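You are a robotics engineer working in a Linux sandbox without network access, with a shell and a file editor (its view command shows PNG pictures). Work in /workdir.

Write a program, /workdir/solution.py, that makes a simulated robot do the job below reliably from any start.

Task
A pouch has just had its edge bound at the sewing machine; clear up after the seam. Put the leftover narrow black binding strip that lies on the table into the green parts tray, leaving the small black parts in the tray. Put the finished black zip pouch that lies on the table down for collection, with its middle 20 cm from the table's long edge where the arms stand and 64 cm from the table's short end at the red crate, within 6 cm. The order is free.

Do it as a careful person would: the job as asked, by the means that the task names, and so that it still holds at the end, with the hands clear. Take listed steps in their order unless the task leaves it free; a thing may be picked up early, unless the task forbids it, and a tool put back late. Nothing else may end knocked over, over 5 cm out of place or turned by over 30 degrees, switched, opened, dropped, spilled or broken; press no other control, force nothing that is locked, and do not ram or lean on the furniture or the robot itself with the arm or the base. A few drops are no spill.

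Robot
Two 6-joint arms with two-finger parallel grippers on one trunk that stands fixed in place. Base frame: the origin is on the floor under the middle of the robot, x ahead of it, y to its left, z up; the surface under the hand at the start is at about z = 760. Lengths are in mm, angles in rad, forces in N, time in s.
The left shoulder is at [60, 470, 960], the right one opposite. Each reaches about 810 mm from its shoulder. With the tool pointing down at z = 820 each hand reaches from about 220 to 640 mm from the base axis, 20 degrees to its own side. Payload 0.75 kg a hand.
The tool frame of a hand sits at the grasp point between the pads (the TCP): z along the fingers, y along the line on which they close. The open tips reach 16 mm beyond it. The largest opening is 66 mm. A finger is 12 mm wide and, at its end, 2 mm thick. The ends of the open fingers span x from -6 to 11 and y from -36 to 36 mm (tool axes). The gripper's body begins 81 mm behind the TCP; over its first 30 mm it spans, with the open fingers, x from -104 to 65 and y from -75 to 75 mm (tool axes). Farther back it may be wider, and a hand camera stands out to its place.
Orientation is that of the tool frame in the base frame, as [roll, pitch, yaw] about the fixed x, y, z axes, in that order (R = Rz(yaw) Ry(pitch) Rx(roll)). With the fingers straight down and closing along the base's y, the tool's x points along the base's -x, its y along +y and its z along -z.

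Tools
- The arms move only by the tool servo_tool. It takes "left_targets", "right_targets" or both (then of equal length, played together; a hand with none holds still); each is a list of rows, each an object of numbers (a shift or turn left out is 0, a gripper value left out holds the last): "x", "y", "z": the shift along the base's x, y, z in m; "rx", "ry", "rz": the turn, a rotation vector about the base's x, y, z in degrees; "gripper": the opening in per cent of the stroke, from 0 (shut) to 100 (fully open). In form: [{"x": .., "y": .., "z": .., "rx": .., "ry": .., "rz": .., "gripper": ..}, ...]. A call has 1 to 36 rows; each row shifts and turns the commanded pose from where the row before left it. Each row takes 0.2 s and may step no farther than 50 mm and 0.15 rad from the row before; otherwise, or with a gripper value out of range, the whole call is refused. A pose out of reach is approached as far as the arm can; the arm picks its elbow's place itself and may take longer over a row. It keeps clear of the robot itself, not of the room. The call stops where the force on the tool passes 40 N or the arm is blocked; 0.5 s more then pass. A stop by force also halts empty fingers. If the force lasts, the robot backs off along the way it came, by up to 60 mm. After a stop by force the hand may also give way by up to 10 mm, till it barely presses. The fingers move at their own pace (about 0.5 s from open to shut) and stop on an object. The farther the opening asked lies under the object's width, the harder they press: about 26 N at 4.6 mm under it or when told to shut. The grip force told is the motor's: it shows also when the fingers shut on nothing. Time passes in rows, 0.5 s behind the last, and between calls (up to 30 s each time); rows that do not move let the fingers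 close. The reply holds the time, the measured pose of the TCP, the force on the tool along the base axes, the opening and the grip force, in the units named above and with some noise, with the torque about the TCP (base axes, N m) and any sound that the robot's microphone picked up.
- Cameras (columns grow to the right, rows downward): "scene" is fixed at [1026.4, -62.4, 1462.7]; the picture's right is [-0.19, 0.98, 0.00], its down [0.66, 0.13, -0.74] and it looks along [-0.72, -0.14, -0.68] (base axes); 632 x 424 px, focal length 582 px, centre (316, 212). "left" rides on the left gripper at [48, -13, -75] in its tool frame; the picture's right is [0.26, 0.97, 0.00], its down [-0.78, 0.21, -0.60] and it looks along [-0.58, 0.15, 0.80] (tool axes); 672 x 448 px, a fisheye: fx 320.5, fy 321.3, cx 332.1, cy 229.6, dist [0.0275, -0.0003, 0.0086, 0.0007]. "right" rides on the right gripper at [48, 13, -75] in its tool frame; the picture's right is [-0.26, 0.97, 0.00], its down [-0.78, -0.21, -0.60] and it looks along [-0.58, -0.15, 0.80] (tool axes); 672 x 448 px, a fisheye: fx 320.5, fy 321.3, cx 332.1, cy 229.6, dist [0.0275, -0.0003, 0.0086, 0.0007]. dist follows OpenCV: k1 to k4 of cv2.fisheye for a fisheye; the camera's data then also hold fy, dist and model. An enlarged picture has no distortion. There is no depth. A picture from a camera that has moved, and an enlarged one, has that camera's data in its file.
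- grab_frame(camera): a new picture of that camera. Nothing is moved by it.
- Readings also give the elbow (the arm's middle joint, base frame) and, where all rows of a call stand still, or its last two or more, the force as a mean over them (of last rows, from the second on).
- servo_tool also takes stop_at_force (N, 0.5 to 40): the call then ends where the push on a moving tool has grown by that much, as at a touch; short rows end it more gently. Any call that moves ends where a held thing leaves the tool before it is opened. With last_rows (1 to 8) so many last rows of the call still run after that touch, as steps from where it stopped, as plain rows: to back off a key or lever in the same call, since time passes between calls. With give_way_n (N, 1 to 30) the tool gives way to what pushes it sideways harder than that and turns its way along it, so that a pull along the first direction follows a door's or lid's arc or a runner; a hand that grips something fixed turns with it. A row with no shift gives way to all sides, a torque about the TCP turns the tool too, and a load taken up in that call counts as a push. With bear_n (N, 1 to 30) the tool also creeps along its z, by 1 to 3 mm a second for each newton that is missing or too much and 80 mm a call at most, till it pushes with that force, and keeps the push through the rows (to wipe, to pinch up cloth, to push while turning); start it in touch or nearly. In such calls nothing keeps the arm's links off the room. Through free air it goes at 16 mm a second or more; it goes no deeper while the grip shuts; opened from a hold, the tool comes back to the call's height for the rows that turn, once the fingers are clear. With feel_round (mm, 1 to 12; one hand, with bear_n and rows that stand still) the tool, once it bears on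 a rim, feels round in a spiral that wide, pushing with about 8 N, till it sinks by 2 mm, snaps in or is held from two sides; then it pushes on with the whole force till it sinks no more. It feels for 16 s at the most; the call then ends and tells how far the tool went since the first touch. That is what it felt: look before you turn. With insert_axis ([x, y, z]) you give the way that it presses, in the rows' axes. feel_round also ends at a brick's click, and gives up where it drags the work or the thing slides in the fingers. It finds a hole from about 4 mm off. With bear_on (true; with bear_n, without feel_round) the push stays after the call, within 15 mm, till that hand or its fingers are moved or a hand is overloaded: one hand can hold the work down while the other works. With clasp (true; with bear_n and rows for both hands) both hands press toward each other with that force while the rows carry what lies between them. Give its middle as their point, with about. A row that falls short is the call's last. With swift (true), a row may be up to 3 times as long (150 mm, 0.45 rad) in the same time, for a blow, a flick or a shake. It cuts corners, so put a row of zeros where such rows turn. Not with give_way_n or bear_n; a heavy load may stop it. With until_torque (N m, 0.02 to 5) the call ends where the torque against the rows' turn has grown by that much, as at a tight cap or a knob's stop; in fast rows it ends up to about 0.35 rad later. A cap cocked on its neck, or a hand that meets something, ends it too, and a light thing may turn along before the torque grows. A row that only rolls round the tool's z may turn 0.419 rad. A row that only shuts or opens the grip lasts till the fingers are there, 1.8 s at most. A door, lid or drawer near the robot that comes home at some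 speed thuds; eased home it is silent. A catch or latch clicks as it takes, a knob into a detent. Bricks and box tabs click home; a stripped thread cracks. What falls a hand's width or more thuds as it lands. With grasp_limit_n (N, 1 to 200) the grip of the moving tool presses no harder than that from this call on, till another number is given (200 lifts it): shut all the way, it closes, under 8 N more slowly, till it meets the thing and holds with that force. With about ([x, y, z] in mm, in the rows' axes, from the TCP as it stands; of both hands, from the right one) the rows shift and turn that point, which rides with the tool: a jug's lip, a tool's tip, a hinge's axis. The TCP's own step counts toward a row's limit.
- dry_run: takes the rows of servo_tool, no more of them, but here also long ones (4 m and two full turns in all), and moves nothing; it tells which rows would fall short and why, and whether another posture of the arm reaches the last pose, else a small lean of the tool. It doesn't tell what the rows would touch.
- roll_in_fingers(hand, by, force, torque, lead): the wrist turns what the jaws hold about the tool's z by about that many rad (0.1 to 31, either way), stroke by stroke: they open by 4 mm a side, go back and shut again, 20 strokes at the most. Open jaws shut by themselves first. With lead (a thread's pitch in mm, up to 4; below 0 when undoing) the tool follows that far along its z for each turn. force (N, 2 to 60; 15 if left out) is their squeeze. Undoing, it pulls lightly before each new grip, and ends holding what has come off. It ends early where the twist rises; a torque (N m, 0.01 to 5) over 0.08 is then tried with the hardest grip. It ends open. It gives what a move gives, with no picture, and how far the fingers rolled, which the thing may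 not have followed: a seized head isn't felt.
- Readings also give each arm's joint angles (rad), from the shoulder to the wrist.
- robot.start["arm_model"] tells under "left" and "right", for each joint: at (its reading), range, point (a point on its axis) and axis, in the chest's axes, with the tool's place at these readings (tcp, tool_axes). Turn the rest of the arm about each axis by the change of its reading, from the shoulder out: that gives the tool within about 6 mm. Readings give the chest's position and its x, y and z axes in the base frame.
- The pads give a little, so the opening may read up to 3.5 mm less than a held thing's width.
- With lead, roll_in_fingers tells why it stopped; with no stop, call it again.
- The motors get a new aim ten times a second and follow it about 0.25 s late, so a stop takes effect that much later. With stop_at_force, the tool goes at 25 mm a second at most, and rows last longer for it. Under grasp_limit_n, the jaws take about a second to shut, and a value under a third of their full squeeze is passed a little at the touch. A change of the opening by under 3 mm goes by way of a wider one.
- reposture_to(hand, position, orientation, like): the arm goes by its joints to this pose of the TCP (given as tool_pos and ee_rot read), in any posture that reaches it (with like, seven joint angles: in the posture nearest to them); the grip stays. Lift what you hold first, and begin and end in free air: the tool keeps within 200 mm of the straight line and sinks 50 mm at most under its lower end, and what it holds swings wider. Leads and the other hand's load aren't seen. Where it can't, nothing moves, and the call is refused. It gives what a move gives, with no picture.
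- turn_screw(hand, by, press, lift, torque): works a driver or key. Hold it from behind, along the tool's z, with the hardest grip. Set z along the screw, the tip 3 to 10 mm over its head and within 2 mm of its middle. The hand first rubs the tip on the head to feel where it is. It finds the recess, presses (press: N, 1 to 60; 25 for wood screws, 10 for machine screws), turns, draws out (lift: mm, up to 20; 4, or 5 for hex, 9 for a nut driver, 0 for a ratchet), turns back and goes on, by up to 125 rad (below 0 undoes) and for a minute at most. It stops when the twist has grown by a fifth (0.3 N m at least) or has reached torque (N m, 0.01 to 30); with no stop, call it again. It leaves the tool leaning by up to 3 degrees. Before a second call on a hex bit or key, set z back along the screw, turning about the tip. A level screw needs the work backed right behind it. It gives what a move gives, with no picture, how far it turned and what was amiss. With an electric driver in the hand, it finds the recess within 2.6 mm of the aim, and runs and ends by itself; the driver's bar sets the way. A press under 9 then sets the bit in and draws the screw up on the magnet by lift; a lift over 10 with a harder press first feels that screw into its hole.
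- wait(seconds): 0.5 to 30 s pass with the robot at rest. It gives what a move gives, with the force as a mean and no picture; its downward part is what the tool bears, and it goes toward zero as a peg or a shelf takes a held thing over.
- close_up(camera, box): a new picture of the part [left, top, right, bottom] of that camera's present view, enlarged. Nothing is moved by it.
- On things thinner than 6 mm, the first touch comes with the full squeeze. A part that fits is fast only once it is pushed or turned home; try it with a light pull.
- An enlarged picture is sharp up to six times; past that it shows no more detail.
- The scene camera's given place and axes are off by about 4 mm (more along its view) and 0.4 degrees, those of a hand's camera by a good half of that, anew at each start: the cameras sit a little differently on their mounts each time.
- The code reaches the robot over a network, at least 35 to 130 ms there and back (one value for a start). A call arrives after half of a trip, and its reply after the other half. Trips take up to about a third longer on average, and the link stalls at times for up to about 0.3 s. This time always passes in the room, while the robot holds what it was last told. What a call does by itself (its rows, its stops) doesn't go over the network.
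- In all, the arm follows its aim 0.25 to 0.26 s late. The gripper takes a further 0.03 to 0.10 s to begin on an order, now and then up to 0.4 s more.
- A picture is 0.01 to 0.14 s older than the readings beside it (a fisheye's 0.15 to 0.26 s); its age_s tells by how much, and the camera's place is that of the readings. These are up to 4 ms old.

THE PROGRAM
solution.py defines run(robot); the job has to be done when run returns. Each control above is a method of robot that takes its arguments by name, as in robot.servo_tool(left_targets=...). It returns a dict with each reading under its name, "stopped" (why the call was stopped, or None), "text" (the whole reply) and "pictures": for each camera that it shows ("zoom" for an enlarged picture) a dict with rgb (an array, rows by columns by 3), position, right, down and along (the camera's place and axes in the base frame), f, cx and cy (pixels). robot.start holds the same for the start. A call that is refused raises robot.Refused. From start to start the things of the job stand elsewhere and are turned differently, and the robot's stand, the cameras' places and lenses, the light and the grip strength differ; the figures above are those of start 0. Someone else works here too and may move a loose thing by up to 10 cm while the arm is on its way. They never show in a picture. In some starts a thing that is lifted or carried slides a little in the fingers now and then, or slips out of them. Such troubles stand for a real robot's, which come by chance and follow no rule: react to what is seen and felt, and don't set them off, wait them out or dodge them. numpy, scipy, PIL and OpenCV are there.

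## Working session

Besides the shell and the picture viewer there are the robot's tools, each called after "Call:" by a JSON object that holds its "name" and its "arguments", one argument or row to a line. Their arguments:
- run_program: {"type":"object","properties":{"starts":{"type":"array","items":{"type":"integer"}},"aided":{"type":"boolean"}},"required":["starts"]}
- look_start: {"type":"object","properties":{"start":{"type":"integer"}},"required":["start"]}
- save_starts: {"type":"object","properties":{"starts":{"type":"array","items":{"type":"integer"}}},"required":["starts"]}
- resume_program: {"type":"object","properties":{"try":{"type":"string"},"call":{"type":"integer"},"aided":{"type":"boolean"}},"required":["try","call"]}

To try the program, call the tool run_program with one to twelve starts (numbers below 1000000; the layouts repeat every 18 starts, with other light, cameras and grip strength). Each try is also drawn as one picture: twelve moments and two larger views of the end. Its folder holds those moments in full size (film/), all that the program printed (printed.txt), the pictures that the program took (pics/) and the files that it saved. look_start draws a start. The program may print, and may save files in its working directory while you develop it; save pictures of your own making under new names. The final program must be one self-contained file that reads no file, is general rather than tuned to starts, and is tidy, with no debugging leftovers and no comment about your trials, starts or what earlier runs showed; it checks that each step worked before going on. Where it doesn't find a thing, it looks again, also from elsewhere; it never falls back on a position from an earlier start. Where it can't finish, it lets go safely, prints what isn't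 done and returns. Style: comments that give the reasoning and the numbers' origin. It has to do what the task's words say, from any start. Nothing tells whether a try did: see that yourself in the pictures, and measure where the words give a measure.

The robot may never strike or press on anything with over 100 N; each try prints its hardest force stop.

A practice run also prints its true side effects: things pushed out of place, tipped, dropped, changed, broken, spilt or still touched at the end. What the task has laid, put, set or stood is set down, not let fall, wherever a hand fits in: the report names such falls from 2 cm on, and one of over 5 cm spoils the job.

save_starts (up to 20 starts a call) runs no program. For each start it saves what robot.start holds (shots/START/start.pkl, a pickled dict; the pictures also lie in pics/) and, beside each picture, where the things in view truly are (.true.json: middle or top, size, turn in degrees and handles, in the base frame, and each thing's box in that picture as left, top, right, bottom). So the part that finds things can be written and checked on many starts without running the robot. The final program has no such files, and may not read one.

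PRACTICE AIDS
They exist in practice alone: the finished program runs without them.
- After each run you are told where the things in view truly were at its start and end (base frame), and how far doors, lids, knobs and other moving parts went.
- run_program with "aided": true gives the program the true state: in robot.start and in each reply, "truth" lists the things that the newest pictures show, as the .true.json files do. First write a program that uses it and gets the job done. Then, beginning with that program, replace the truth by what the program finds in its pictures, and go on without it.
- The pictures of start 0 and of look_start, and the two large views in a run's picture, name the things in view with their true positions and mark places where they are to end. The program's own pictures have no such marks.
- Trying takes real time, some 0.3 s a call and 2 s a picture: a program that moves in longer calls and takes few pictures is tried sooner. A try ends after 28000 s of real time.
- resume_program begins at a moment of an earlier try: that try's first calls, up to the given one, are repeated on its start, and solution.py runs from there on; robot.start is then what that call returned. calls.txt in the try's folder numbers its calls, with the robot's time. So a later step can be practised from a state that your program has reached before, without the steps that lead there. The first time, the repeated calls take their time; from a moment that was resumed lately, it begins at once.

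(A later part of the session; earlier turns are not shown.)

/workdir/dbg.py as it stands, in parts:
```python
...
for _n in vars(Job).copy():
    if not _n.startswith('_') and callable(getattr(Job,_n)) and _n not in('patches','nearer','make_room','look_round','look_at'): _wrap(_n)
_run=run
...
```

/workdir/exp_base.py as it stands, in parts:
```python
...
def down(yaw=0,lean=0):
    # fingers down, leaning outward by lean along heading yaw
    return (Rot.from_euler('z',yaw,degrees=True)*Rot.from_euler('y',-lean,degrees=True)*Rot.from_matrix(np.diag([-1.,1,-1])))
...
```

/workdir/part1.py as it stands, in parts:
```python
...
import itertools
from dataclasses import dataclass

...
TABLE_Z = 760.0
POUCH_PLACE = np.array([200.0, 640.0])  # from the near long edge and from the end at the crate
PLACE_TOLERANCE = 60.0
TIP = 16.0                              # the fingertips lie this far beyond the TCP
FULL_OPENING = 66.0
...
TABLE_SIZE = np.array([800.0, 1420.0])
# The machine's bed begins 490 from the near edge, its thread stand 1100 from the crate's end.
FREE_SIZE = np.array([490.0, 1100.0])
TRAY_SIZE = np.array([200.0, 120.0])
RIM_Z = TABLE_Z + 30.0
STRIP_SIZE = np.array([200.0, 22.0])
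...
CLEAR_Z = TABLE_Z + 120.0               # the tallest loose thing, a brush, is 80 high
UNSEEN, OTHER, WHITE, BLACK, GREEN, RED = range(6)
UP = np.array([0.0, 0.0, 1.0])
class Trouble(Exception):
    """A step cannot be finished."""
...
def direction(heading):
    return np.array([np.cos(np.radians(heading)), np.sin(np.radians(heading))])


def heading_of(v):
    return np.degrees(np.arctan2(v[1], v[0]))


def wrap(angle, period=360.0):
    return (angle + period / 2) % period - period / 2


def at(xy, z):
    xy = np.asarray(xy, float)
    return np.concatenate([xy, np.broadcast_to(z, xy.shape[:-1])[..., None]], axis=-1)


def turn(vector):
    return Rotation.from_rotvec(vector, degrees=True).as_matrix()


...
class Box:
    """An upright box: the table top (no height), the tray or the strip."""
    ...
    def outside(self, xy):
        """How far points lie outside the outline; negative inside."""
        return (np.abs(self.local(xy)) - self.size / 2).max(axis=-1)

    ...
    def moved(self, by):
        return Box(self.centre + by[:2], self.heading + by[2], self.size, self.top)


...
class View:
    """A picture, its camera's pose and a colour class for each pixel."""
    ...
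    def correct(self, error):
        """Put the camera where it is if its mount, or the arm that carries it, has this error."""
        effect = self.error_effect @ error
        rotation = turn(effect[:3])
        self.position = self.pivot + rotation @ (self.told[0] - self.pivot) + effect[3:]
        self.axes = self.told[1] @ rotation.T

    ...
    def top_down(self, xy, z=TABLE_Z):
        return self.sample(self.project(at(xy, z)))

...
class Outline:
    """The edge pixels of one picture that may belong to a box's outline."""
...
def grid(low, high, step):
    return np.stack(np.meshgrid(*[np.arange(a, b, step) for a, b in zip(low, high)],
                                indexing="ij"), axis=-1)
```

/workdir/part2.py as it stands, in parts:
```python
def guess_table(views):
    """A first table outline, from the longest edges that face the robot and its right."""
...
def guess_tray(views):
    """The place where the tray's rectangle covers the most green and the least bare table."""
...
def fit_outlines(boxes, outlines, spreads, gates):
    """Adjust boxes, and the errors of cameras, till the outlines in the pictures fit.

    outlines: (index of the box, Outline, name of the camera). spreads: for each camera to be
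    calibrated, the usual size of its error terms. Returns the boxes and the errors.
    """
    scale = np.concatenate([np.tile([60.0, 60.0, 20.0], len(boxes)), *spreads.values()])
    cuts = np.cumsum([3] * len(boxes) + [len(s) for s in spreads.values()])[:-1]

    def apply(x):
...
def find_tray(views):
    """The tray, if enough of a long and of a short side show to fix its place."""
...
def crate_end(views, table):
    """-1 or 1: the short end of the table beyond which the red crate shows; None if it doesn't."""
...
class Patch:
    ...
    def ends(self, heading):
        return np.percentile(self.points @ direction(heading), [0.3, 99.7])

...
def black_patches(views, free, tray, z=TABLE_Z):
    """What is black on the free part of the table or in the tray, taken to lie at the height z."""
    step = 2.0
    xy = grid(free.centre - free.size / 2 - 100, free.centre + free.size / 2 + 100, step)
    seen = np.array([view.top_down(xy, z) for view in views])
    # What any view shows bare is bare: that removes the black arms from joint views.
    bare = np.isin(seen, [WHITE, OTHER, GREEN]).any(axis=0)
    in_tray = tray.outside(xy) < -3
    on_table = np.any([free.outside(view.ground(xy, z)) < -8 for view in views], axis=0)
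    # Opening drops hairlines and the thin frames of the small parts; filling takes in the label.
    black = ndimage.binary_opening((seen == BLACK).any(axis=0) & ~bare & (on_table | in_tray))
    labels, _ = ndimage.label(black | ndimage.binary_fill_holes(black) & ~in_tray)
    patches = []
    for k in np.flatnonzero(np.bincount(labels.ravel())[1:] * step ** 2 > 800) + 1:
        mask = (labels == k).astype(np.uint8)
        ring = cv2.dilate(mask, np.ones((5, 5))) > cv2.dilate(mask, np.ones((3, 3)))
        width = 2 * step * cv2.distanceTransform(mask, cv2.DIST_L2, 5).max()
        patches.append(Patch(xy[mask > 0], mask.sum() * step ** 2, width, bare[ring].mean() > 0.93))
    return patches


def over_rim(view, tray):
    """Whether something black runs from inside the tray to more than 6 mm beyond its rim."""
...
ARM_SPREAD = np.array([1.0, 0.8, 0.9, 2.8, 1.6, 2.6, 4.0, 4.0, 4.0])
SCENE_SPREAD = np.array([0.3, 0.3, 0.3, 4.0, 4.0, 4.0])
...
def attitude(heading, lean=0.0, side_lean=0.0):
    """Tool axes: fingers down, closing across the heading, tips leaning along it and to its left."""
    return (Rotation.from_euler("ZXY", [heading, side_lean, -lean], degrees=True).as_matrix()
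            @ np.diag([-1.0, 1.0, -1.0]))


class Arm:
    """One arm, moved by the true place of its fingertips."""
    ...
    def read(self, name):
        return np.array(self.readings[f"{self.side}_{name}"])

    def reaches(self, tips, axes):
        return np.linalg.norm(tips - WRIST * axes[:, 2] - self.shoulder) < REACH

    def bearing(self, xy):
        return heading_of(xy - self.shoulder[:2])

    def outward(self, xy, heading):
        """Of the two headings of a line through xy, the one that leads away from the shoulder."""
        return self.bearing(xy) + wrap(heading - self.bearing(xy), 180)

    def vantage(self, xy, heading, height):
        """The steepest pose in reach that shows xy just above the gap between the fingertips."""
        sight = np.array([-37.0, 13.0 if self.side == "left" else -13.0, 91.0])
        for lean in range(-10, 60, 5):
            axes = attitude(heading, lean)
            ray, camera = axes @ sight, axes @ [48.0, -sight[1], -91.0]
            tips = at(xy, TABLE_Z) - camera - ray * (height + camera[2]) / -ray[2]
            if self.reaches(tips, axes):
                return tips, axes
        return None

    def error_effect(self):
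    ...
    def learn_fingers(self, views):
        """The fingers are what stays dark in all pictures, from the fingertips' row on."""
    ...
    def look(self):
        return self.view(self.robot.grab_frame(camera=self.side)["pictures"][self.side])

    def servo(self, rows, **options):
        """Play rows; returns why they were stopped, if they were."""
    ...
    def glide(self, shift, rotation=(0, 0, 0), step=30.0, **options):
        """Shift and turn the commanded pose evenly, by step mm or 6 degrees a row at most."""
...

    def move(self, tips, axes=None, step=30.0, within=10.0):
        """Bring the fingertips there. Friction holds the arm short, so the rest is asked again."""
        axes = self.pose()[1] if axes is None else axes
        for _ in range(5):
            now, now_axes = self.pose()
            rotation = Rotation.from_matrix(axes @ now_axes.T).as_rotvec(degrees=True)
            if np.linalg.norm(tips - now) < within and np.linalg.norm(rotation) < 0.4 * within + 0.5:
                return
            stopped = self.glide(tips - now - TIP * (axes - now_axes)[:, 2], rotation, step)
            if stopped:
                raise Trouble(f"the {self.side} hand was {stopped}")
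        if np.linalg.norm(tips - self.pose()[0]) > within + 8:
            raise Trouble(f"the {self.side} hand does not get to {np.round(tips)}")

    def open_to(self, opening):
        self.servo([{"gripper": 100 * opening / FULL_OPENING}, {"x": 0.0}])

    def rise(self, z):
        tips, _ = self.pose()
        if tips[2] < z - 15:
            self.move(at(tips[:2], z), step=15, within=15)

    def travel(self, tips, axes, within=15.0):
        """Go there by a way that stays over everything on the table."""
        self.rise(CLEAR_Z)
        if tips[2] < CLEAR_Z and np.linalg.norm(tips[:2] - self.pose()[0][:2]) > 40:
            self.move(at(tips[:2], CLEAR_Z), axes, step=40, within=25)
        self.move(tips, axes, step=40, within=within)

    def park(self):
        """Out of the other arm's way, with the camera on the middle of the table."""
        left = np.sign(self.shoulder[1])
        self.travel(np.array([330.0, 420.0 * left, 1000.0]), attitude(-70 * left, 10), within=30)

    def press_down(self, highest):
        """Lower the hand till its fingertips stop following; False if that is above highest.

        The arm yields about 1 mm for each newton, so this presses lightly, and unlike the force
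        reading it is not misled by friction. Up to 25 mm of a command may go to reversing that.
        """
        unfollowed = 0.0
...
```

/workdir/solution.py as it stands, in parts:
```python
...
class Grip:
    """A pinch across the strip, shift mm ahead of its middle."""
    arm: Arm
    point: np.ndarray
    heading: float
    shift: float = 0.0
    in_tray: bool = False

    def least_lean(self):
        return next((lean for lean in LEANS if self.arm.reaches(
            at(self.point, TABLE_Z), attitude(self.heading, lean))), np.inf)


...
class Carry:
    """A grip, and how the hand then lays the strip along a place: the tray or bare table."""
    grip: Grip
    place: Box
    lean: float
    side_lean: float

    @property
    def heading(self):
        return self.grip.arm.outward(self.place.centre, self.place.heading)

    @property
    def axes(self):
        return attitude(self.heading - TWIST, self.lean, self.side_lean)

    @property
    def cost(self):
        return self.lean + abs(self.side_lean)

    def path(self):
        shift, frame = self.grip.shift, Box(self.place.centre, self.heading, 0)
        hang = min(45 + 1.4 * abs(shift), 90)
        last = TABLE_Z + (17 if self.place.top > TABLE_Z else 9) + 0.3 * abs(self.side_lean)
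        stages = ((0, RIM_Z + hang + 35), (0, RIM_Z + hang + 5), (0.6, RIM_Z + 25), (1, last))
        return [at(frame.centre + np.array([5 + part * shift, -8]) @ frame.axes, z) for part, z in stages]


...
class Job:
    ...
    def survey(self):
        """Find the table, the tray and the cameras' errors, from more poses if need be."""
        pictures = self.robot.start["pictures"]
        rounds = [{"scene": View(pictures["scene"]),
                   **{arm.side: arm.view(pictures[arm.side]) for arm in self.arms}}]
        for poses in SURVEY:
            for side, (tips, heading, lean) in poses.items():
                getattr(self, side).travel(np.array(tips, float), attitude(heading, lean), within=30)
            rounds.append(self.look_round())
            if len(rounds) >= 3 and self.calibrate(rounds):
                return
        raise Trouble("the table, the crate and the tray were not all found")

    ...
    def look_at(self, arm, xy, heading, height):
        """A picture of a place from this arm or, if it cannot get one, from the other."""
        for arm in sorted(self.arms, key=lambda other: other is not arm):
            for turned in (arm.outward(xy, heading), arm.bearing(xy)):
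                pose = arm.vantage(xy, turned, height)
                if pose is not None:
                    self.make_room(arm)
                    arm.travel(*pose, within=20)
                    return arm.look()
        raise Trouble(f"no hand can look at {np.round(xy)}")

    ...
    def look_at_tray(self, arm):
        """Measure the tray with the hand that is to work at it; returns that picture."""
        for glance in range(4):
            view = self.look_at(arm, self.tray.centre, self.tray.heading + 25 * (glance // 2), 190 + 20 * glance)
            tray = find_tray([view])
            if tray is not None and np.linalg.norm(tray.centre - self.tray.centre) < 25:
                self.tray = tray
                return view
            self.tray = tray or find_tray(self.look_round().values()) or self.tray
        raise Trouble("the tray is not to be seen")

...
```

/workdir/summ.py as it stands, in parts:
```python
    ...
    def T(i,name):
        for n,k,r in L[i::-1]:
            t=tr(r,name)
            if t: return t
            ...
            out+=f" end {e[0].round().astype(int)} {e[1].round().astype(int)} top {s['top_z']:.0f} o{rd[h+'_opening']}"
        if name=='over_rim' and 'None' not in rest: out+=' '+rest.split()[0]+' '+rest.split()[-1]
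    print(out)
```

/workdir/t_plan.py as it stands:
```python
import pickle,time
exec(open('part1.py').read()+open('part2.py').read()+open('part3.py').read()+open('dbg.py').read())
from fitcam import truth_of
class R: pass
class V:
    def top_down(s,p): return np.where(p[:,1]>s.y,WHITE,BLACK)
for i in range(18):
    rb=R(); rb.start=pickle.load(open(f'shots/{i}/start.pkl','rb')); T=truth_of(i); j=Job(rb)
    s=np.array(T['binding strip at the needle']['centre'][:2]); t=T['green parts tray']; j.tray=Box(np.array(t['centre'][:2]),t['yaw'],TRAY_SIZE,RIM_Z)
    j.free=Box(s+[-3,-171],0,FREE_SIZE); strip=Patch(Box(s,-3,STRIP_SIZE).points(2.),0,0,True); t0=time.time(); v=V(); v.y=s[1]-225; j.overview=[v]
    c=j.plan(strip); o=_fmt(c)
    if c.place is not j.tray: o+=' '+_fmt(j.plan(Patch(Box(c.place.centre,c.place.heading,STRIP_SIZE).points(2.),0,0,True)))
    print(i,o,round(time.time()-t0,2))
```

```bash
cd /workdir && python - <<'EOF'
s=open('part1.py').read()
s=s.replace('''# The machine's bed begins 490 from the near edge, its thread stand 1100 from the crate's end.
FREE_SIZE = np.array([490.0, 1100.0])
''','''# The free part of the table: the machine's bed begins 490 from the near edge, and the hands keep
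# well off the thread cones, which stand from 1150 from the crate's end on.
FREE_SIZE = np.array([490.0, 1050.0])
''')
s=s.replace("from dataclasses import dataclass","from dataclasses import dataclass, replace")
open('part1.py','w').write(s)

s=open('part2.py').read()
s=s.replace('''    patches = []
    for k in np.flatnonzero(np.bincount''','''    known = bare | in_tray & (seen != UNSEEN).any(axis=0)
    patches = []
    for k in np.flatnonzero(np.bincount''').replace("bare[ring].mean() > 0.93","known[ring].mean() > 0.93")
a=s.index('    def move(self, tips'); 
s=s[:a]+'''    def move(self, tips, axes=None, step=30.0, within=10.0):
        """Bring the fingertips there. Friction holds the arm short, so the rest is asked again."""
        now, now_axes = self.pose()
        axes = now_axes if axes is None else axes
        # A wide swing starts the way that does not lead through the last joint's stop.
        swing = self.heading(tips, axes) - self.heading(now, now_axes)
        if abs(swing) > 140:
            self.move((now + tips) / 2, turn(UP * swing / 2) @ now_axes, step, within=30)
        for _ in range(5):
            now, now_axes = self.pose()
            rotation = Rotation.from_matrix(axes @ now_axes.T).as_rotvec(degrees=True)
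            if np.linalg.norm(tips - now) < within and np.linalg.norm(rotation) < within / 2:
                return
            stopped = self.glide(tips - now - TIP * (axes - now_axes)[:, 2], rotation, step)
            if stopped:
                raise Trouble(f"the {self.side} hand was {stopped}")
        if np.linalg.norm(tips - self.pose()[0]) > within + 8:
            raise Trouble(f"the {self.side} hand does not get to {np.round(tips)}")

    def rise(self, z):
        tips, _ = self.pose()
        if tips[2] < z - 15:
            self.move(at(tips[:2], z), step=15, within=15)

    def travel(self, tips, axes, within=15.0):
        """Go there by a way that stays over everything on the free part of the table."""
        self.rise(CLEAR_Z)
        if tips[2] < CLEAR_Z:
            self.move(at(tips[:2], CLEAR_Z), axes, step=40, within=25)
        self.move(tips, axes, step=40, within=within)

    def park(self):
        """Out of the other arm's way, with the camera on the middle of the table."""
        left = np.sign(self.shoulder[1])
        self.travel(np.array([330.0, 420.0 * left, 1000.0]), attitude(-70 * left, 10), within=30)

    def touch_down(self):
        """Lower the hand till the fingertips stop following, and return their height.

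        Friction spoils the force reading, but a hand that sinks follows its aim to within 1 mm,
        once up to 25 mm have gone into reversing the joints. Each mm that it lags then presses
        with 1.5 N. Only 2 mm are left of that, so that the fingers can slide as they shut.
        """
        lags, sinking = [0.0], False
        for _ in range(50):
            before = self.pose()[0][2]
            step = np.clip(before - TABLE_Z - 8, 4, 10)
            if self.glide([0, 0, -step], step=4):
                break
            lags.append(step - (before - self.pose()[0][2]))
            sinking |= lags[-1] < 0.3 * step
            if lags[-1] > 0.65 * step and (sinking or sum(lags) > 30):
                self.glide([0, 0, lags[-1] + max(lags[-2], 0) - 2])
                break
        return self.pose()[0][2]

    def open_to(self, opening):
        """A stop by force halts the fingers and eases the hand, so then they are told again."""
        for _ in range(2):
            if not self.servo([{"gripper": 100 * opening / FULL_OPENING}, {"x": 0.0}]):
                return

    @property
    def holds(self):
        """Shut on nothing the opening reads 0; on the strip 1.2 to 2.3, on the pouch 2 to 4.5."""
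        return 0.5 < self.read("opening") < 15

    def let_go(self, opening):
        """Open the hand, after lowering what it holds so that this cannot fall, and lift it clear."""
        if self.holds and self.pose()[0][2] > RIM_Z:
            self.touch_down()
        if self.read("opening") < opening - 3:
            self.open_to(opening)
        self.rise(CLEAR_Z)
        if self.read("opening") < FULL_OPENING - 3:
            self.open_to(FULL_OPENING)
'''
s=s.replace('''    def vantage(self''','''    def heading(self, tips, axes):
        """A pose's heading, counted on from its bearing as the last joint has to turn."""
        return self.bearing(tips[:2]) + wrap(heading_of(-axes[:, 0]) - self.bearing(tips[:2]))

    def vantage(self''')
s=s.replace('''                return tips, axes
        return None
''','''                return lean, tips, axes
        return None
''')
open('part2.py','w').write(s)
EOF
cat > part3.py <<'EOF'


# ---------------------------------------------------------------------------------------------
# Plans for the strip
# ---------------------------------------------------------------------------------------------

STRADDLE = 40.0          # the opening over the strip: 9 mm to spare on each side of it
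RELEASE = 32.0           # frees the creased strip and keeps the fingers off the tray's walls
TWIST = 13.0             # the crease of a pinch turns the strip to the left by 5 to 20 degrees
LEANS = range(0, 46, 5)  # the strip and the tray lie at the edge of reach; leaning extends it


def body_clearance(axes):
    """How far the gripper's body, by the robot's description, stays above the fingertips."""
    return min(axes[2] @ [x, y, -81 - TIP] for x in (-104, 65) for y in (-75, 75))


@dataclass
class Grip:
    """A pinch across the strip, shift mm ahead of its middle."""
    arm: Arm
    point: np.ndarray
    heading: float
    shift: float = 0.0
    in_tray: bool = False

    def leans(self):
        return [lean for lean in LEANS
                if self.arm.reaches(at(self.point, TABLE_Z), attitude(self.heading, lean))]


@dataclass
class Carry:
    """A grip, and how the hand then lays the strip along a place: the tray or bare table."""
    grip: Grip
    place: Box
    lean: float
    side_lean: float
    onward: "Carry" = None  # after a carry to bare table, the one from there into the tray

    @property
    def heading(self):
        return self.grip.arm.outward(self.place.centre, self.place.heading)

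    @property
    def axes(self):
        return attitude(self.heading - TWIST, self.lean, self.side_lean)

    @property
    def slant(self):
        return self.lean + abs(self.side_lean)

    def path(self):
        """The fingertips' way down.

        The strip is as long as the tray. Held at its middle, its ends hang up to 45 mm down and
        span 170, so they pass the rim, and slide out to the walls as the middle comes down to
        9 mm over the small parts. Held off its middle, the longer end is laid first.
        """
        hang = min(45 + 1.4 * abs(self.grip.shift), 90)
        last = TABLE_Z + (9 if self.onward else 17) + 0.3 * abs(self.side_lean)
        stages = (0, RIM_Z + hang + 30), (0, RIM_Z + hang + 3), (0.6, RIM_Z + 22), (1, last)
        # The hanging ends lie a little behind and to the left of the fingertips.
        offset = np.array([4 - 0.17 * self.lean, -8])
        frame = replace(self.place, heading=self.heading)
        return [at(frame.centre + (offset + [part * self.grip.shift, 0]) @ frame.axes, z)
                for part, z in stages]


def grips_on(strip, arms, tray):
    """Where the fingers can straddle the strip with no wall of the tray between or under them."""
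    for arm, shift in itertools.product(arms, (0, -20, 20, -40, 40, -60, 60, -75, 75)):
        along = arm.outward(strip.centre, strip.heading)
        ahead = strip.points @ direction(along) - strip.ends(along).mean()
        section = strip.points[np.abs(ahead - shift) < 4]
        course = strip.course(section.mean(axis=0)) if len(section) else None
        if course is None:
            continue
        point, heading = course[0], along + wrap(course[1] - along, 180)
        clearance = tray.outside(Box(point, heading, np.array([24, STRADDLE + 8])).points(4.0))
        if clearance.min() > 4 or clearance.max() < -7:
            yield Grip(arm, point, heading, shift, in_tray=clearance.max() < 0)


def plan_carry(grip, place, onward=None):
    """The most upright way to lay the strip there, with the lean that it is taken with."""
    options = [Carry(grip, place, lean, side_lean, onward)
               for lean in grip.leans() for side_lean in (0, 8, -8, 16, -16)]
    for carry in sorted(options, key=lambda option: option.slant):
        path, axes = carry.path(), carry.axes
        if body_clearance(axes) > 19 and all(grip.arm.reaches(tips, axes) for tips in path):
            return carry
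    return None


def plan_into_tray(grips, tray):
    carries = [plan_carry(grip, tray) for grip in grips if grip.shift == 0 and not grip.in_tray]
    return min(filter(None, carries), key=lambda carry: carry.slant, default=None)


def plan_relay(grips, arms, tray, places):
    """A carry to that one of the places from which the strip goes on into the tray best."""
    onwards = [plan_into_tray([Grip(arm, place.centre, arm.outward(place.centre, place.heading))
                               for arm in arms], tray) for place in places]
    routes = sorted((pair for pair in zip(onwards, places) if pair[0]), key=lambda p: p[0].slant)
    # On the table the middle is the best hold. In the tray it is next to the rim, where the strip
    # stands clear of the small parts.
    grips = sorted((grip for grip in grips if grip.leans()), key=lambda grip: (
        grip.in_tray, -tray.outside(grip.point) if grip.in_tray else abs(grip.shift)))
    for most_slant, grip, (onward, place) in itertools.product((30, 60), grips, routes):
        carry = plan_carry(grip, place, onward) if grip.leans()[0] <= most_slant else None
        if carry and carry.slant <= most_slant:
            return carry
    return None


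# ---------------------------------------------------------------------------------------------
# The job
# ---------------------------------------------------------------------------------------------

ATTEMPTS = 8

# Fingertips, heading and lean for the survey. The first two rounds show the table's edges and the
# tray to each hand, in postures different enough to tell its errors apart; the others are spare.
SURVEY = [{"right": ([330, -480, 990], -20, -10), "left": ([380, 100, 990], -60, 10)},
          {"left": ([280, 250, 1030], 0, -10), "right": ([330, -200, 1030], 30, 0)},
          {"left": ([330, 480, 1020], 40, 0), "right": ([380, -100, 990], 60, 10)},
          {"right": ([330, -560, 1020], -50, 0), "left": ([330, 200, 1030], -30, 0)}]


class Job:
    def __init__(self, robot):
        self.robot = robot
        readings = dict(robot.start)
        self.arms = [Arm(robot, side, readings) for side in ("right", "left")]
        self.scene_error = np.zeros(len(SCENE_SPREAD))
        self.free = self.tray = self.pouch_place = None
        self.overview = []

    # ----- The survey -----

    def look_round(self):
        scene = View(self.robot.grab_frame(camera="scene")["pictures"]["scene"])
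        scene.correct(self.scene_error)
        return {"scene": scene, **{arm.side: arm.look() for arm in self.arms}}

    def survey(self):
        """Find the table, the tray and the cameras' errors, from more poses if need be."""
        arms, pictures = {arm.side: arm for arm in self.arms}, self.robot.start["pictures"]
        rounds = [{"scene": View(pictures["scene"]),
                   **{side: arm.view(pictures[side]) for side, arm in arms.items()}}]
        for poses in SURVEY:
            for side, (tips, heading, lean) in poses.items():
                arms[side].travel(np.array(tips, float), attitude(heading, lean), within=30)
            rounds.append(self.look_round())
            if len(rounds) >= 3 and self.calibrate(rounds):
                return
        raise Trouble("the table, the crate and the tray were not all found")

    def calibrate(self, rounds):
        """Fit the table, the tray and the errors to the pictures; False if too little shows."""
        for arm in self.arms:
            arm.learn_fingers([views[arm.side] for views in rounds])
        every = [view for views in rounds for view in views.values()]
        boxes, outlines = [guess_table(every)], []
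        if boxes[0] is None:
            return False
        for views in rounds:
            outlines += [(0, Outline(view, True), name) for name, view in views.items()]
            tray = guess_tray(views.values())  # anew for each round: someone may move it
            if tray is not None:
                outlines += [(len(boxes), Outline(view, False), name)
                             for name, view in views.items()]
                boxes.append(tray)
        spreads = {"scene": SCENE_SPREAD, "right": ARM_SPREAD, "left": ARM_SPREAD}
        boxes, errors = fit_outlines(boxes, outlines, spreads, gates=(8, 5, 3, 1.5, 1))
        table, end = boxes[0], crate_end(every, boxes[0])
        support = sum(outline.support() for k, outline, _ in outlines if k == 0)
        if end is None or len(boxes) == 1 or min(support[2], support[2 - end]) < 20:
            return False
        inward = np.array([[1], [-end]]) * table.axes
        corner = table.centre - TABLE_SIZE / 2 @ inward
        self.free = Box(corner + FREE_SIZE / 2 @ inward, table.heading, FREE_SIZE)
        self.pouch_place = corner + POUCH_PLACE @ inward
        self.tray, self.overview, self.scene_error = boxes[-1], every, errors["scene"]
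        for arm in self.arms:
            arm.error = errors[arm.side]
        return True

    # ----- Looking for things -----

    def make_room(self, arm):
        for other in self.arms:
            if other is not arm:
                other.park()

    def look_at(self, xy, heading, height, worker=None):
        """A picture of a place, steep and along the heading if it can be.

        The arm that is to work there takes it if it can, since its errors then partly cancel.
        """
        options = []
        for arm in self.arms:
            for crosswise, turned in enumerate((arm.outward(xy, heading), arm.bearing(xy))):
                pose = arm.vantage(xy, turned, height)
                if pose is not None:
                    options.append((pose[0] + 30 * crosswise - 100 * (arm is worker), arm, pose))
        if not options:
            raise Trouble(f"no hand can look at {np.round(xy)}")
        _, arm, (_, tips, axes) = min(options, key=lambda option: option[0])
        self.make_room(arm)
        arm.travel(tips, axes, within=20)
        return arm.look()

    def patches(self, *views, z=TABLE_Z):
        return black_patches(views, self.free, self.tray, z)

    def glimpse(self, find):
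        """Where the survey shows a thing: whole to one hand, or else in all pictures together."""
        for view in reversed(self.overview):
            patch = None if view.fisheye is None else find(self.patches(view))
            if patch and patch.whole:
                return patch
        return find(self.patches(*self.overview))

    def search(self, find, hint, height, worker=None):
        """Look at the hint and then all over the table, closing in on what shows only in part."""
        sweep = [self.free.moved(np.append(y * self.free.axes[1], 0)) for y in (170, -80, 380, -330)]
        for place in [hint] * (hint is not None) + sweep:
            for glance in range(3):
                view = self.look_at(place.centre, place.heading, height + 40 * glance, worker)
                place = find(self.patches(view))
                if place is None:
                    break
                if place.whole:
                    return place
            worker = None
        raise Trouble("it is nowhere to be seen")

    def look_at_tray(self, worker=None):
        """Measure the tray anew from close by, and return that picture."""
        for glance in range(4):
            heading = self.tray.heading + 25 * (glance // 2)
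            view = self.look_at(self.tray.centre, heading, 190 + 20 * glance, worker)
            tray = find_tray([view])
            aimed = tray is not None and np.linalg.norm(tray.centre - self.tray.centre) < 25
            self.tray = tray or find_tray(self.look_round().values()) or self.tray
            if aimed:
                return view
        raise Trouble("the tray is not to be seen")

    def tray_has_moved(self):
        """Check the tray with all cameras as they stand; these agree on it to within 10 mm."""
        tray = find_tray(self.look_round().values())
        if tray is None or (np.linalg.norm(tray.centre - self.tray.centre) < 15
                            and abs(wrap(tray.heading - self.tray.heading, 180)) < 8):
            return False
        self.tray = tray
        return True

    # ----- The strip -----

    def stow_strip(self):
        hint, worker = self.glimpse(find_strip), None
        if hint and hint.whole:
            worker = self.plan(hint).grip.arm
        for attempt in range(ATTEMPTS):
            strip = self.search(find_strip, hint, 170, worker)
            carry = self.plan(strip)
            arm = carry.grip.arm
            if not carry.onward:
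                self.look_at_tray(arm)
                carry = plan_carry(carry.grip, self.tray) or self.plan(strip, [carry.grip])
            try:
                self.pinch_strip(strip, carry, attempt)
                carry = self.lay_strip(strip, carry)
                worker = (carry.onward or carry).grip.arm
            except Trouble as trouble:
                print("Strip, to be tried again:", trouble)
                worker = arm
            tips, axes = arm.pose()
            hint = Box(tips[:2], arm.heading(tips, axes), STRIP_SIZE)
            arm.let_go(RELEASE)
            if self.tray.outside(tips[:2]) < STRIP_SIZE[0] / 2 and self.strip_is_in():
                return
        raise Trouble("it is still not in the tray")

    def plan(self, strip, grips=None):
        """Straight into the tray if one arm can do that, or else by way of a bare place."""
        grips = grips or list(grips_on(strip, self.arms, self.tray))
        carry = (plan_into_tray(grips, self.tray)
                 or plan_relay(grips, self.arms, self.tray, list(self.bare_places(strip))))
        if carry is None:
            raise Trouble("no hand can take it from where it lies")
        return carry

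    def bare_places(self, strip):
        """Places within reach of both arms with 25 mm of bare table all round the strip."""
        for xy in grid([360, -180], [541, 181], 30.0).reshape(-1, 2):
            for heading in range(-60, 61, 20):
                place = Box(xy, heading, STRIP_SIZE + 50)
                points = place.points(18.0)
                if self.free.outside(points).max() > 0 or self.tray.outside(points).min() < 0:
                    continue
                bare = np.any([view.top_down(points) == WHITE for view in self.overview], axis=0)
                own = np.linalg.norm(points[:, None] - strip.points[::10], axis=-1).min(axis=1) < 20
                if (bare | own).all():
                    yield place

    def pinch_strip(self, strip, carry, attempt):
        """Straddle the strip with both fingertips on the table, and shut them."""
        grip, arm = carry.grip, carry.grip.arm
        axes = attitude(grip.heading, carry.lean)
        self.make_room(arm)
        arm.travel(at(grip.point, TABLE_Z + 55), axes, within=6)
        point = self.strip_under_hand(strip, grip, attempt)
        arm.open_to(STRADDLE)
        if grip.in_tray:
            # The fingertips stay over the small parts, which stand 8 mm over the table.
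            arm.move(at(point, TABLE_Z + 13), axes, step=6, within=3.5)
        else:
            arm.move(at(point, TABLE_Z + 25), axes, step=10, within=5)
            # A leaning fingertip stands on its edge, 6 mm from its middle.
            too_high = arm.touch_down() - TABLE_Z - 6 * np.sin(np.radians(carry.lean))
            if abs(too_high) > 14:
                raise Trouble("the fingers did not come down on the table")
            arm.error[-1] += too_high  # the touch tells the height better than the pictures did
        arm.open_to(0)
        if not arm.holds:
            raise Trouble("the pinch is empty")
        if grip.in_tray and arm.read("opening") > 3:
            raise Trouble("the pinch has caught a small part too")

    def strip_under_hand(self, strip, grip, attempt):
        """The point to pinch as seen from just above it; someone may have moved the strip."""
        flat = self.tray.outside(strip.points).min() > 0
        for patch in self.patches(grip.arm.look(), z=TABLE_Z + 15 * grip.in_tray):
            course = patch.course(grip.point)
            if course is None or patch.width > 45:
                continue
            slid = flat * abs(patch.ends(grip.heading)[1] - strip.ends(grip.heading)[1])
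            if (np.linalg.norm(course[0] - grip.point) < 15 and slid < 30 * (1 + attempt)
                    and abs(wrap(course[1] - grip.heading, 180)) < 20):
                return course[0]
        raise Trouble("it is no longer where it was seen")

    def lay_strip(self, strip, carry):
        """Carry the strip over and down, ready to be let go; returns the carry as it was done."""
        arm = carry.grip.arm
        arm.rise(carry.path()[0][2])
        self.carry_to(arm, carry.path()[0], carry.axes, step=20, within=10)
        if self.tray_has_moved():
            carry = self.plan(strip, [carry.grip])
            self.carry_to(arm, carry.path()[0], carry.axes, step=20, within=10)
        for tips in carry.path()[1:]:
            self.carry_to(arm, tips, carry.axes, step=10, within=4.5)
        return carry

    def strip_is_in(self):
        """Whether the tray shows the strip, less what its walls may hide, and none over the rim."""
        view = self.look_at_tray()
        area = sum(patch.area for patch in self.patches(view, z=RIM_Z)
                   if self.tray.outside(patch.centre) < 0 and np.ptp(patch.ends(patch.heading)) > 55)
        return area > 0.35 * STRIP_SIZE.prod() and not over_rim(view, self.tray)

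    @staticmethod
    def carry_to(arm, tips, axes, step, within):
        if arm.holds:
            arm.move(tips, axes, step, within)
        if not arm.holds:
            raise Trouble("it has slipped out of the fingers")

    # ----- The pouch -----

    def place_pouch(self):
        hint = self.glimpse(find_pouch)
        for attempt in range(ATTEMPTS):
            pouch = self.search(find_pouch, hint, 300)
            # Half the tolerance is left for the errors of the pictures, which reach 15 mm.
            if np.linalg.norm(pouch.centre - self.pouch_place) < PLACE_TOLERANCE / 2:
                return
            arm, axes = self.plan_pouch(pouch, attempt)
            try:
                self.pinch_pouch(pouch, arm, axes)
                # The pouch hangs 55 mm under the fingertips, so this carries it just clear.
                for xy, height in ((pouch.centre, 75), (self.pouch_place, 75), (self.pouch_place, 15)):
                    self.carry_to(arm, at(xy, TABLE_Z + height), axes, step=12, within=8)
            except Trouble as trouble:
                print("Pouch, to be tried again:", trouble)
            hint = replace(self.free, centre=arm.pose()[0][:2])
            arm.let_go(FULL_OPENING)
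        raise Trouble("it is still not at its place")

    def plan_pouch(self, pouch, attempt):
        """The most upright hand that reaches both places; later attempts pinch from other sides."""
        for lean, arm in itertools.product(LEANS, self.arms):
            for heading in ((0, 0, 35, -35)[attempt % 4], arm.bearing(pouch.centre)):
                axes = attitude(heading, lean)
                if all(arm.reaches(at(xy, z), axes) for xy in (pouch.centre, self.pouch_place)
                       for z in (TABLE_Z, CLEAR_Z)):
                    return arm, axes
        raise Trouble("no hand can take it from where it lies")

    def pinch_pouch(self, pouch, arm, axes):
        """Press the open fingers on the pouch's middle and gather the cloth between them."""
        self.make_room(arm)
        arm.travel(at(pouch.centre, TABLE_Z + 60), axes, within=8)
        # The label and the glare take up to a fifth of the pouch.
        seen = arm.look().top_down(pouch.points, TABLE_Z + 10)
        if (seen == BLACK).sum() < 0.6 * (seen != UNSEEN).sum():
            raise Trouble("it is no longer where it was seen")
        if arm.touch_down() > TABLE_Z + 20:
            raise Trouble("the fingers did not come down on the table")
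        arm.open_to(0)
        if not arm.holds:
            raise Trouble("the pinch is empty")

    # ----- The end -----

    def clear_hands(self):
        for arm in self.arms:
            arm.let_go(RELEASE)
            arm.park()


def attempt_step(what, step):
    try:
        step()
    except Trouble as trouble:
        print(f"Not done: {what}: {trouble}")
        return False
    return True


def run(robot):
    job = Job(robot)
    # The strip goes first, because it lies where the pouch is to go.
    if attempt_step("finding the way to the strip and the pouch", job.survey):
        attempt_step("putting the strip into the tray", job.stow_strip)
        attempt_step("putting the pouch down for collection", job.place_pouch)
    attempt_step("taking the hands clear", job.clear_hands)
EOF
python - <<'EOF'
s=open('/workdir/dbg.py').read()
s=s.replace("'look_round','look_at')","'look_round','look_at','carry_to','bare_places')")
open('/workdir/dbg.py','w').write(s)
s=open('/workdir/summ.py').read()
s=s.replace("        if name=='over_rim' and 'None' not in rest: out+=' '+rest.split()[0]+' '+rest.split()[-1]\n","""        if name=='strip_is_in': out+=' in='+rest.split()[3]
        if name=='tray_has_moved' and 'True' in rest: out+=' TRAYMOVED'
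        if name=='pinch_pouch':
            rd.clear()
            for n,k,r in L[:i+1]: rd.update(r)
            out+=f"\\n  [{i}] pouch open {rd['right_opening']}"
""")
s=s.replace("""hd=float(re.search(r'h(-?\\d+)\\) from',rest)[1])""","""hd=float(re.search(r'\\]h(-?\\d+)\\)',rest)[1])""")
s=s.replace("    print(out)","""    if T(0,'back strip'):
        top=T(0,'back strip')['top']; p=T(len(L)-1,'pouch'); out+=f" off {(np.array(p['centre'][:2])-[top[0]+68,top[1]-70]).round()} top {p['top_z']:.0f}"
    out+=f" stops {[i for i,(n,k,r) in enumerate(L) if r.get('stopped')]}"
    print(out)""")
open('/workdir/summ.py','w').write(s)
s=open('/workdir/t_plan.py').read()
open('/workdir/t_plan.py','w').write(s)
EOF
python t_plan.py; cat part1.py part2.py part3.py dbg.py > solution.py
```

```text
0 Carry(right,[ 498. -119.],s0,h-3,l15,16,to tray[451.  47.]h8) 0.03
1 Carry(right,[498. -69.],s0,h-3,l10,16,to tray[397.  68.]h22) 0.03
2 Carry(left,[498. -19.],s0,h-3,l35,0,to tray[515. 164.]h-14) 0.04
3 Carry(right,[ 549. -119.],s0,h-3,l10,8,to tray[393.  13.]h-20) 0.02
4 Carry(left,[499. -19.],s0,h-3,l35,0,to tray[497. 141.]h-97) 0.03
5 Carry(right,[ 549. -119.],s0,h-3,l10,16,to tray[475.  11.]h-16) 0.03
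6 Carry(left,[498. -19.],s0,h-3,l35,0,to tray[474. 137.]h-119) 0.03
7 Carry(right,[549. -69.],s0,h-3,l40,0,to tray[502.  83.]h52) 0.03
8 Carry(right,[ 549. -119.],s0,h-3,l15,0,to tray[408.  27.]h33) 0.02
9 Carry(right,[ 498. -119.],s0,h-3,l5,0,to table[390.   0.]h0) Carry(left,[390.   0.],s0,h0,l0,0,to tray[412. 116.]h11) 4.48
10 Carry(right,[ 498. -119.],s0,h-3,l25,0,to tray[432.  68.]h74) 0.03
11 Carry(left,[498. -19.],s0,h-3,l35,0,to tray[429. 117.]h-4) 0.03
12 Carry(right,[ 498. -119.],s0,h-3,l30,16,to tray[507.  40.]h10) 0.03
13 Carry(right,[ 549. -119.],s0,h-3,l10,16,to tray[381.  73.]h-2) 0.03
14 Carry(right,[498. -69.],s0,h-3,l10,0,to table[390. -30.]h-20) Carry(left,[391. -30.],s0,h-20,l10,0,to tray[428.  86.]h-12) 3.62
15 Carry(right,[498. -69.],s0,h-3,l10,0,to table[360.   0.]h120) Carry(left,[360.   0.],s0,h-60,l0,0,to tray[464. 157.]h-26) 4.99
16 Carry(left,[499. -19.],s0,h-3,l35,0,to tray[519. 132.]h-83) 0.02
17 Carry(left,[498. -19.],s0,h-3,l35,0,to tray[457. 194.]h-17) 0.03
```

```bash
cd /workdir && wc -l part1.py part2.py part3.py dbg.py && cat part1.py
```

```text
  238 part1.py
  382 part2.py
  441 part3.py
   47 dbg.py
 1108 total
"""Clear up after the seam: the binding strip into the green tray, the pouch to its collection place.

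The hands are read some degrees and millimetres wrong, so the program first surveys the table and
the tray with all cameras and works out each arm's error. After that, every step is: look, act,
check, and try again from a fresh look if the check fails. Lengths are in mm, angles in degrees.
"""
import itertools
from dataclasses import dataclass, replace

import cv2
import numpy as np
from scipy import ndimage
from scipy.optimize import least_squares
from scipy.spatial.transform import Rotation

# From the task and the robot's description.
TABLE_Z = 760.0
POUCH_PLACE = np.array([200.0, 640.0])  # from the near long edge and from the end at the crate
PLACE_TOLERANCE = 60.0
TIP = 16.0                              # the fingertips lie this far beyond the TCP
FULL_OPENING = 66.0

# Sizes of the things, as measured in top-down views.
TABLE_SIZE = np.array([800.0, 1420.0])
# The free part of the table: the machine's bed begins 490 from the near edge, and the hands keep
# well off the thread cones, which stand from 1150 from the crate's end on.
FREE_SIZE = np.array([490.0, 1050.0])
TRAY_SIZE = np.array([200.0, 120.0])
RIM_Z = TABLE_Z + 30.0
STRIP_SIZE = np.array([200.0, 22.0])
POUCH_AREA = 220.0 * 190.0
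CLEAR_Z = TABLE_Z + 120.0               # the tallest loose thing, a brush, is 80 high

UNSEEN, OTHER, WHITE, BLACK, GREEN, RED = range(6)
UP = np.array([0.0, 0.0, 1.0])


class Trouble(Exception):
    """A step cannot be finished."""


def unit(v):
    return v / np.linalg.norm(v, axis=-1, keepdims=True)


def direction(heading):
    return np.array([np.cos(np.radians(heading)), np.sin(np.radians(heading))])


def heading_of(v):
    return np.degrees(np.arctan2(v[1], v[0]))


def wrap(angle, period=360.0):
    return (angle + period / 2) % period - period / 2


def at(xy, z):
    xy = np.asarray(xy, float)
    return np.concatenate([xy, np.broadcast_to(z, xy.shape[:-1])[..., None]], axis=-1)


def turn(vector):
    return Rotation.from_rotvec(vector, degrees=True).as_matrix()


@dataclass
class Box:
    """An upright box: the table top (no height), the tray or the strip."""
    centre: np.ndarray
    heading: float
    size: np.ndarray
    top: float = TABLE_Z

    @property
    def axes(self):
        return np.array([direction(self.heading), direction(self.heading + 90)])

    def local(self, xy):
        return (xy - self.centre) @ self.axes.T

    def outside(self, xy):
        """How far points lie outside the outline; negative inside."""
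        return (np.abs(self.local(xy)) - self.size / 2).max(axis=-1)

    def points(self, step):
        return self.centre + grid(-self.size / 2, self.size / 2 + 1, step).reshape(-1, 2) @ self.axes

    def moved(self, by):
        return Box(self.centre + by[:2], self.heading + by[2], self.size, self.top)


# ---------------------------------------------------------------------------------------------
# Pictures
# ---------------------------------------------------------------------------------------------

class View:
    """A picture, its camera's pose and a colour class for each pixel."""

    def __init__(self, picture):
        self.rgb = picture["rgb"]
        self.position = np.array(picture["position"], float)
        self.axes = np.array([picture[k] for k in ("right", "down", "along")], float)
        self.told = self.position, self.axes
        self.pivot, self.error_effect = self.position, np.eye(6)
        self.focal = np.array([picture["f"], picture.get("fy", picture["f"])])
        self.middle = np.array([picture["cx"], picture["cy"]])
        self.fisheye = picture["dist"] if picture.get("model") == "fisheye" else None
        self.classes = self._classify()

    def correct(self, error):
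        """Put the camera where it is if its mount, or the arm that carries it, has this error."""
        effect = self.error_effect @ error
        rotation = turn(effect[:3])
        self.position = self.pivot + rotation @ (self.told[0] - self.pivot) + effect[3:]
        self.axes = self.told[1] @ rotation.T

    def _distort(self, angle):
        return angle * (1 + sum(k * angle ** (2 * i + 2) for i, k in enumerate(self.fisheye)))

    def project(self, points):
        local = (points - self.position) @ self.axes.T
        radius = np.hypot(local[..., 0], local[..., 1]) + 1e-9
        angle = np.minimum(np.arctan2(radius, local[..., 2]), 1.5)
        scaled = np.tan(angle) if self.fisheye is None else self._distort(angle)
        return self.middle + self.focal * local[..., :2] * (scaled / radius)[..., None]

    def rays(self, pixels):
        """Unit rays in the camera's own axes."""
        flat = (pixels - self.middle) / self.focal
        radius = np.linalg.norm(flat, axis=-1) + 1e-9
        if self.fisheye is None:
            angle = np.arctan(radius)
        else:
            angles = np.linspace(0, 1.5, 300)
            angle = np.interp(radius, self._distort(angles), angles)
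        return at(flat * (np.sin(angle) / radius)[..., None], np.cos(angle))

    def hit(self, rays, z):
        """Where rays of this camera meet the level z; those that miss it end far away."""
        rays = rays @ self.axes
        length = (self.position[2] - z) / np.maximum(-rays[..., 2], 1e-3)
        return self.position[:2] + rays[..., :2] * length[..., None]

    def sample(self, pixels, image=None):
        image = self.classes if image is None else image
        column, row = np.moveaxis(np.round(pixels).astype(int), -1, 0)
        height, width = image.shape
        inside = (column >= 0) & (column < width) & (row >= 0) & (row < height)
        return np.where(inside, image[row.clip(0, height - 1), column.clip(0, width - 1)], UNSEEN)

    def top_down(self, xy, z=TABLE_Z):
        return self.sample(self.project(at(xy, z)))

    def ground(self, xy, z):
        """The places on the table's level that lie behind points at the height z."""
        return xy + (xy - self.position[:2]) * (z - TABLE_Z) / (self.position[2] - z)

    def _classify(self):
        """Colours are taken relative to the white table, which cancels light and colour cast."""
        smooth = cv2.GaussianBlur(self.rgb.astype(np.float32), (0, 0), 0.7)
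        rays = self.rays(np.dstack(np.meshgrid(*map(np.arange, smooth.shape[1::-1]))))
        ground = self.hit(rays, TABLE_Z)
        ahead = (np.abs(ground - [550, -100]) < [300, 650]).all(axis=-1)
        near = smooth[ahead] if ahead.sum() > 1000 else smooth.reshape(-1, 3)
        pale = near.min(axis=1)
        white = np.median(near[pale >= 0.6 * np.percentile(pale, 98)], axis=0)
        red, green, blue = np.moveaxis(smooth / np.maximum(white, 1), -1, 0)
        self.paleness = np.minimum(np.minimum(red, green), blue)
        # The table in shadow keeps over a third of its brightness, black cloth stays under that.
        # On the tray, green leads the other channels by 15 to 50 %, in shadow as in glare.
        classes = np.full(red.shape, OTHER, np.uint8)
        classes[self.paleness > 0.5] = WHITE
        classes[np.maximum(np.maximum(red, green), blue) < 0.36] = BLACK
        classes[green - np.maximum(red, blue) > 0.12 * green + 0.012] = GREEN
        classes[red - np.maximum(green, blue) > 0.4 * red + 0.05] = RED
        if self.fisheye is not None:  # the lens's circle ends 63 degrees off its axis
            classes[rays[..., 2] < np.cos(np.radians(61))] = UNSEEN
        return classes

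    def edges(self, dark_classes):
        """Edges between white and these classes: rays, and unit steps from them to the white side."""
        pale = cv2.GaussianBlur(self.paleness, (0, 0), 0.8)
        slope = np.dstack([cv2.Sobel(pale, -1, 1, 0), cv2.Sobel(pale, -1, 0, 1)])
        scaled = (slope * 1000).astype(np.int16)
        crest = cv2.Canny(scaled[..., 0].copy(), scaled[..., 1].copy(), 200, 350, L2gradient=True)
        pixels = np.argwhere(crest)[:, ::-1]
        across = unit(slope[pixels[:, 1], pixels[:, 0]])
        keep = (np.isin(self.sample(pixels + 3 * across), [WHITE, OTHER])
                & np.isin(self.sample(pixels - 3 * across), dark_classes))
        pixels, across = pixels[keep], across[keep]
        rays = self.rays(pixels)
        return rays, unit(np.cross(rays, self.rays(pixels + across[:, ::-1] * [1, -1])))


class Outline:
    """The edge pixels of one picture that may belong to a box's outline."""

    def __init__(self, view, white_inside):
        self.view, self.sign = view, -1 if white_inside else 1
        self.rays, self.to_white = view.edges([BLACK, RED, OTHER] if white_inside else [GREEN])
        self.used = self.side = np.zeros(0, int)

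    def _sides(self, box):
        """For each side: the height of its visible edge, and the plane through it and the camera."""
        outward = np.vstack([box.axes, -box.axes])
        middles = box.centre + outward * np.tile(box.size / 2, 2)[:, None]
        # A wall that faces the camera shows its foot as the outline, the others their rim.
        facing = ((self.view.position[:2] - middles) * outward).sum(axis=1) > 0
        heights = np.where(facing, TABLE_Z, box.top)
        along = np.cross(UP, at(outward, 0.0))
        planes = unit(np.cross(at(middles, heights) - self.view.position, along))
        return heights, self.sign * planes @ self.view.axes.T

    def match(self, box, gate):
        """Pick the pixels that run along a side, within gate degrees of it."""
        used, side = [], []
        for k, (z, plane) in enumerate(zip(*self._sides(box))):
            along = box.local(self.view.hit(self.rays, z))[:, 1 - k % 2]
            good = np.flatnonzero((np.abs(self.rays @ plane) < np.radians(gate))
                                  & (self.to_white @ plane > np.cos(np.radians(10 + gate)))
                                  & (np.abs(along) < box.size[1 - k % 2] / 2 + 5 * gate - 10))
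            good = good[np.argsort(along[good])][::5]
            used.append(good)
            side.append(np.full(len(good), k))
        self.used, self.side = np.concatenate(used), np.concatenate(side)

    def misfit(self, box):
        """Angles in degrees between the matched pixels and their sides."""
        return np.degrees((self.rays[self.used] * self._sides(box)[1][self.side]).sum(axis=1))

    def support(self):
        return np.bincount(self.side, minlength=4)


def grid(low, high, step):
    return np.stack(np.meshgrid(*[np.arange(a, b, step) for a, b in zip(low, high)],
                                indexing="ij"), axis=-1)
```

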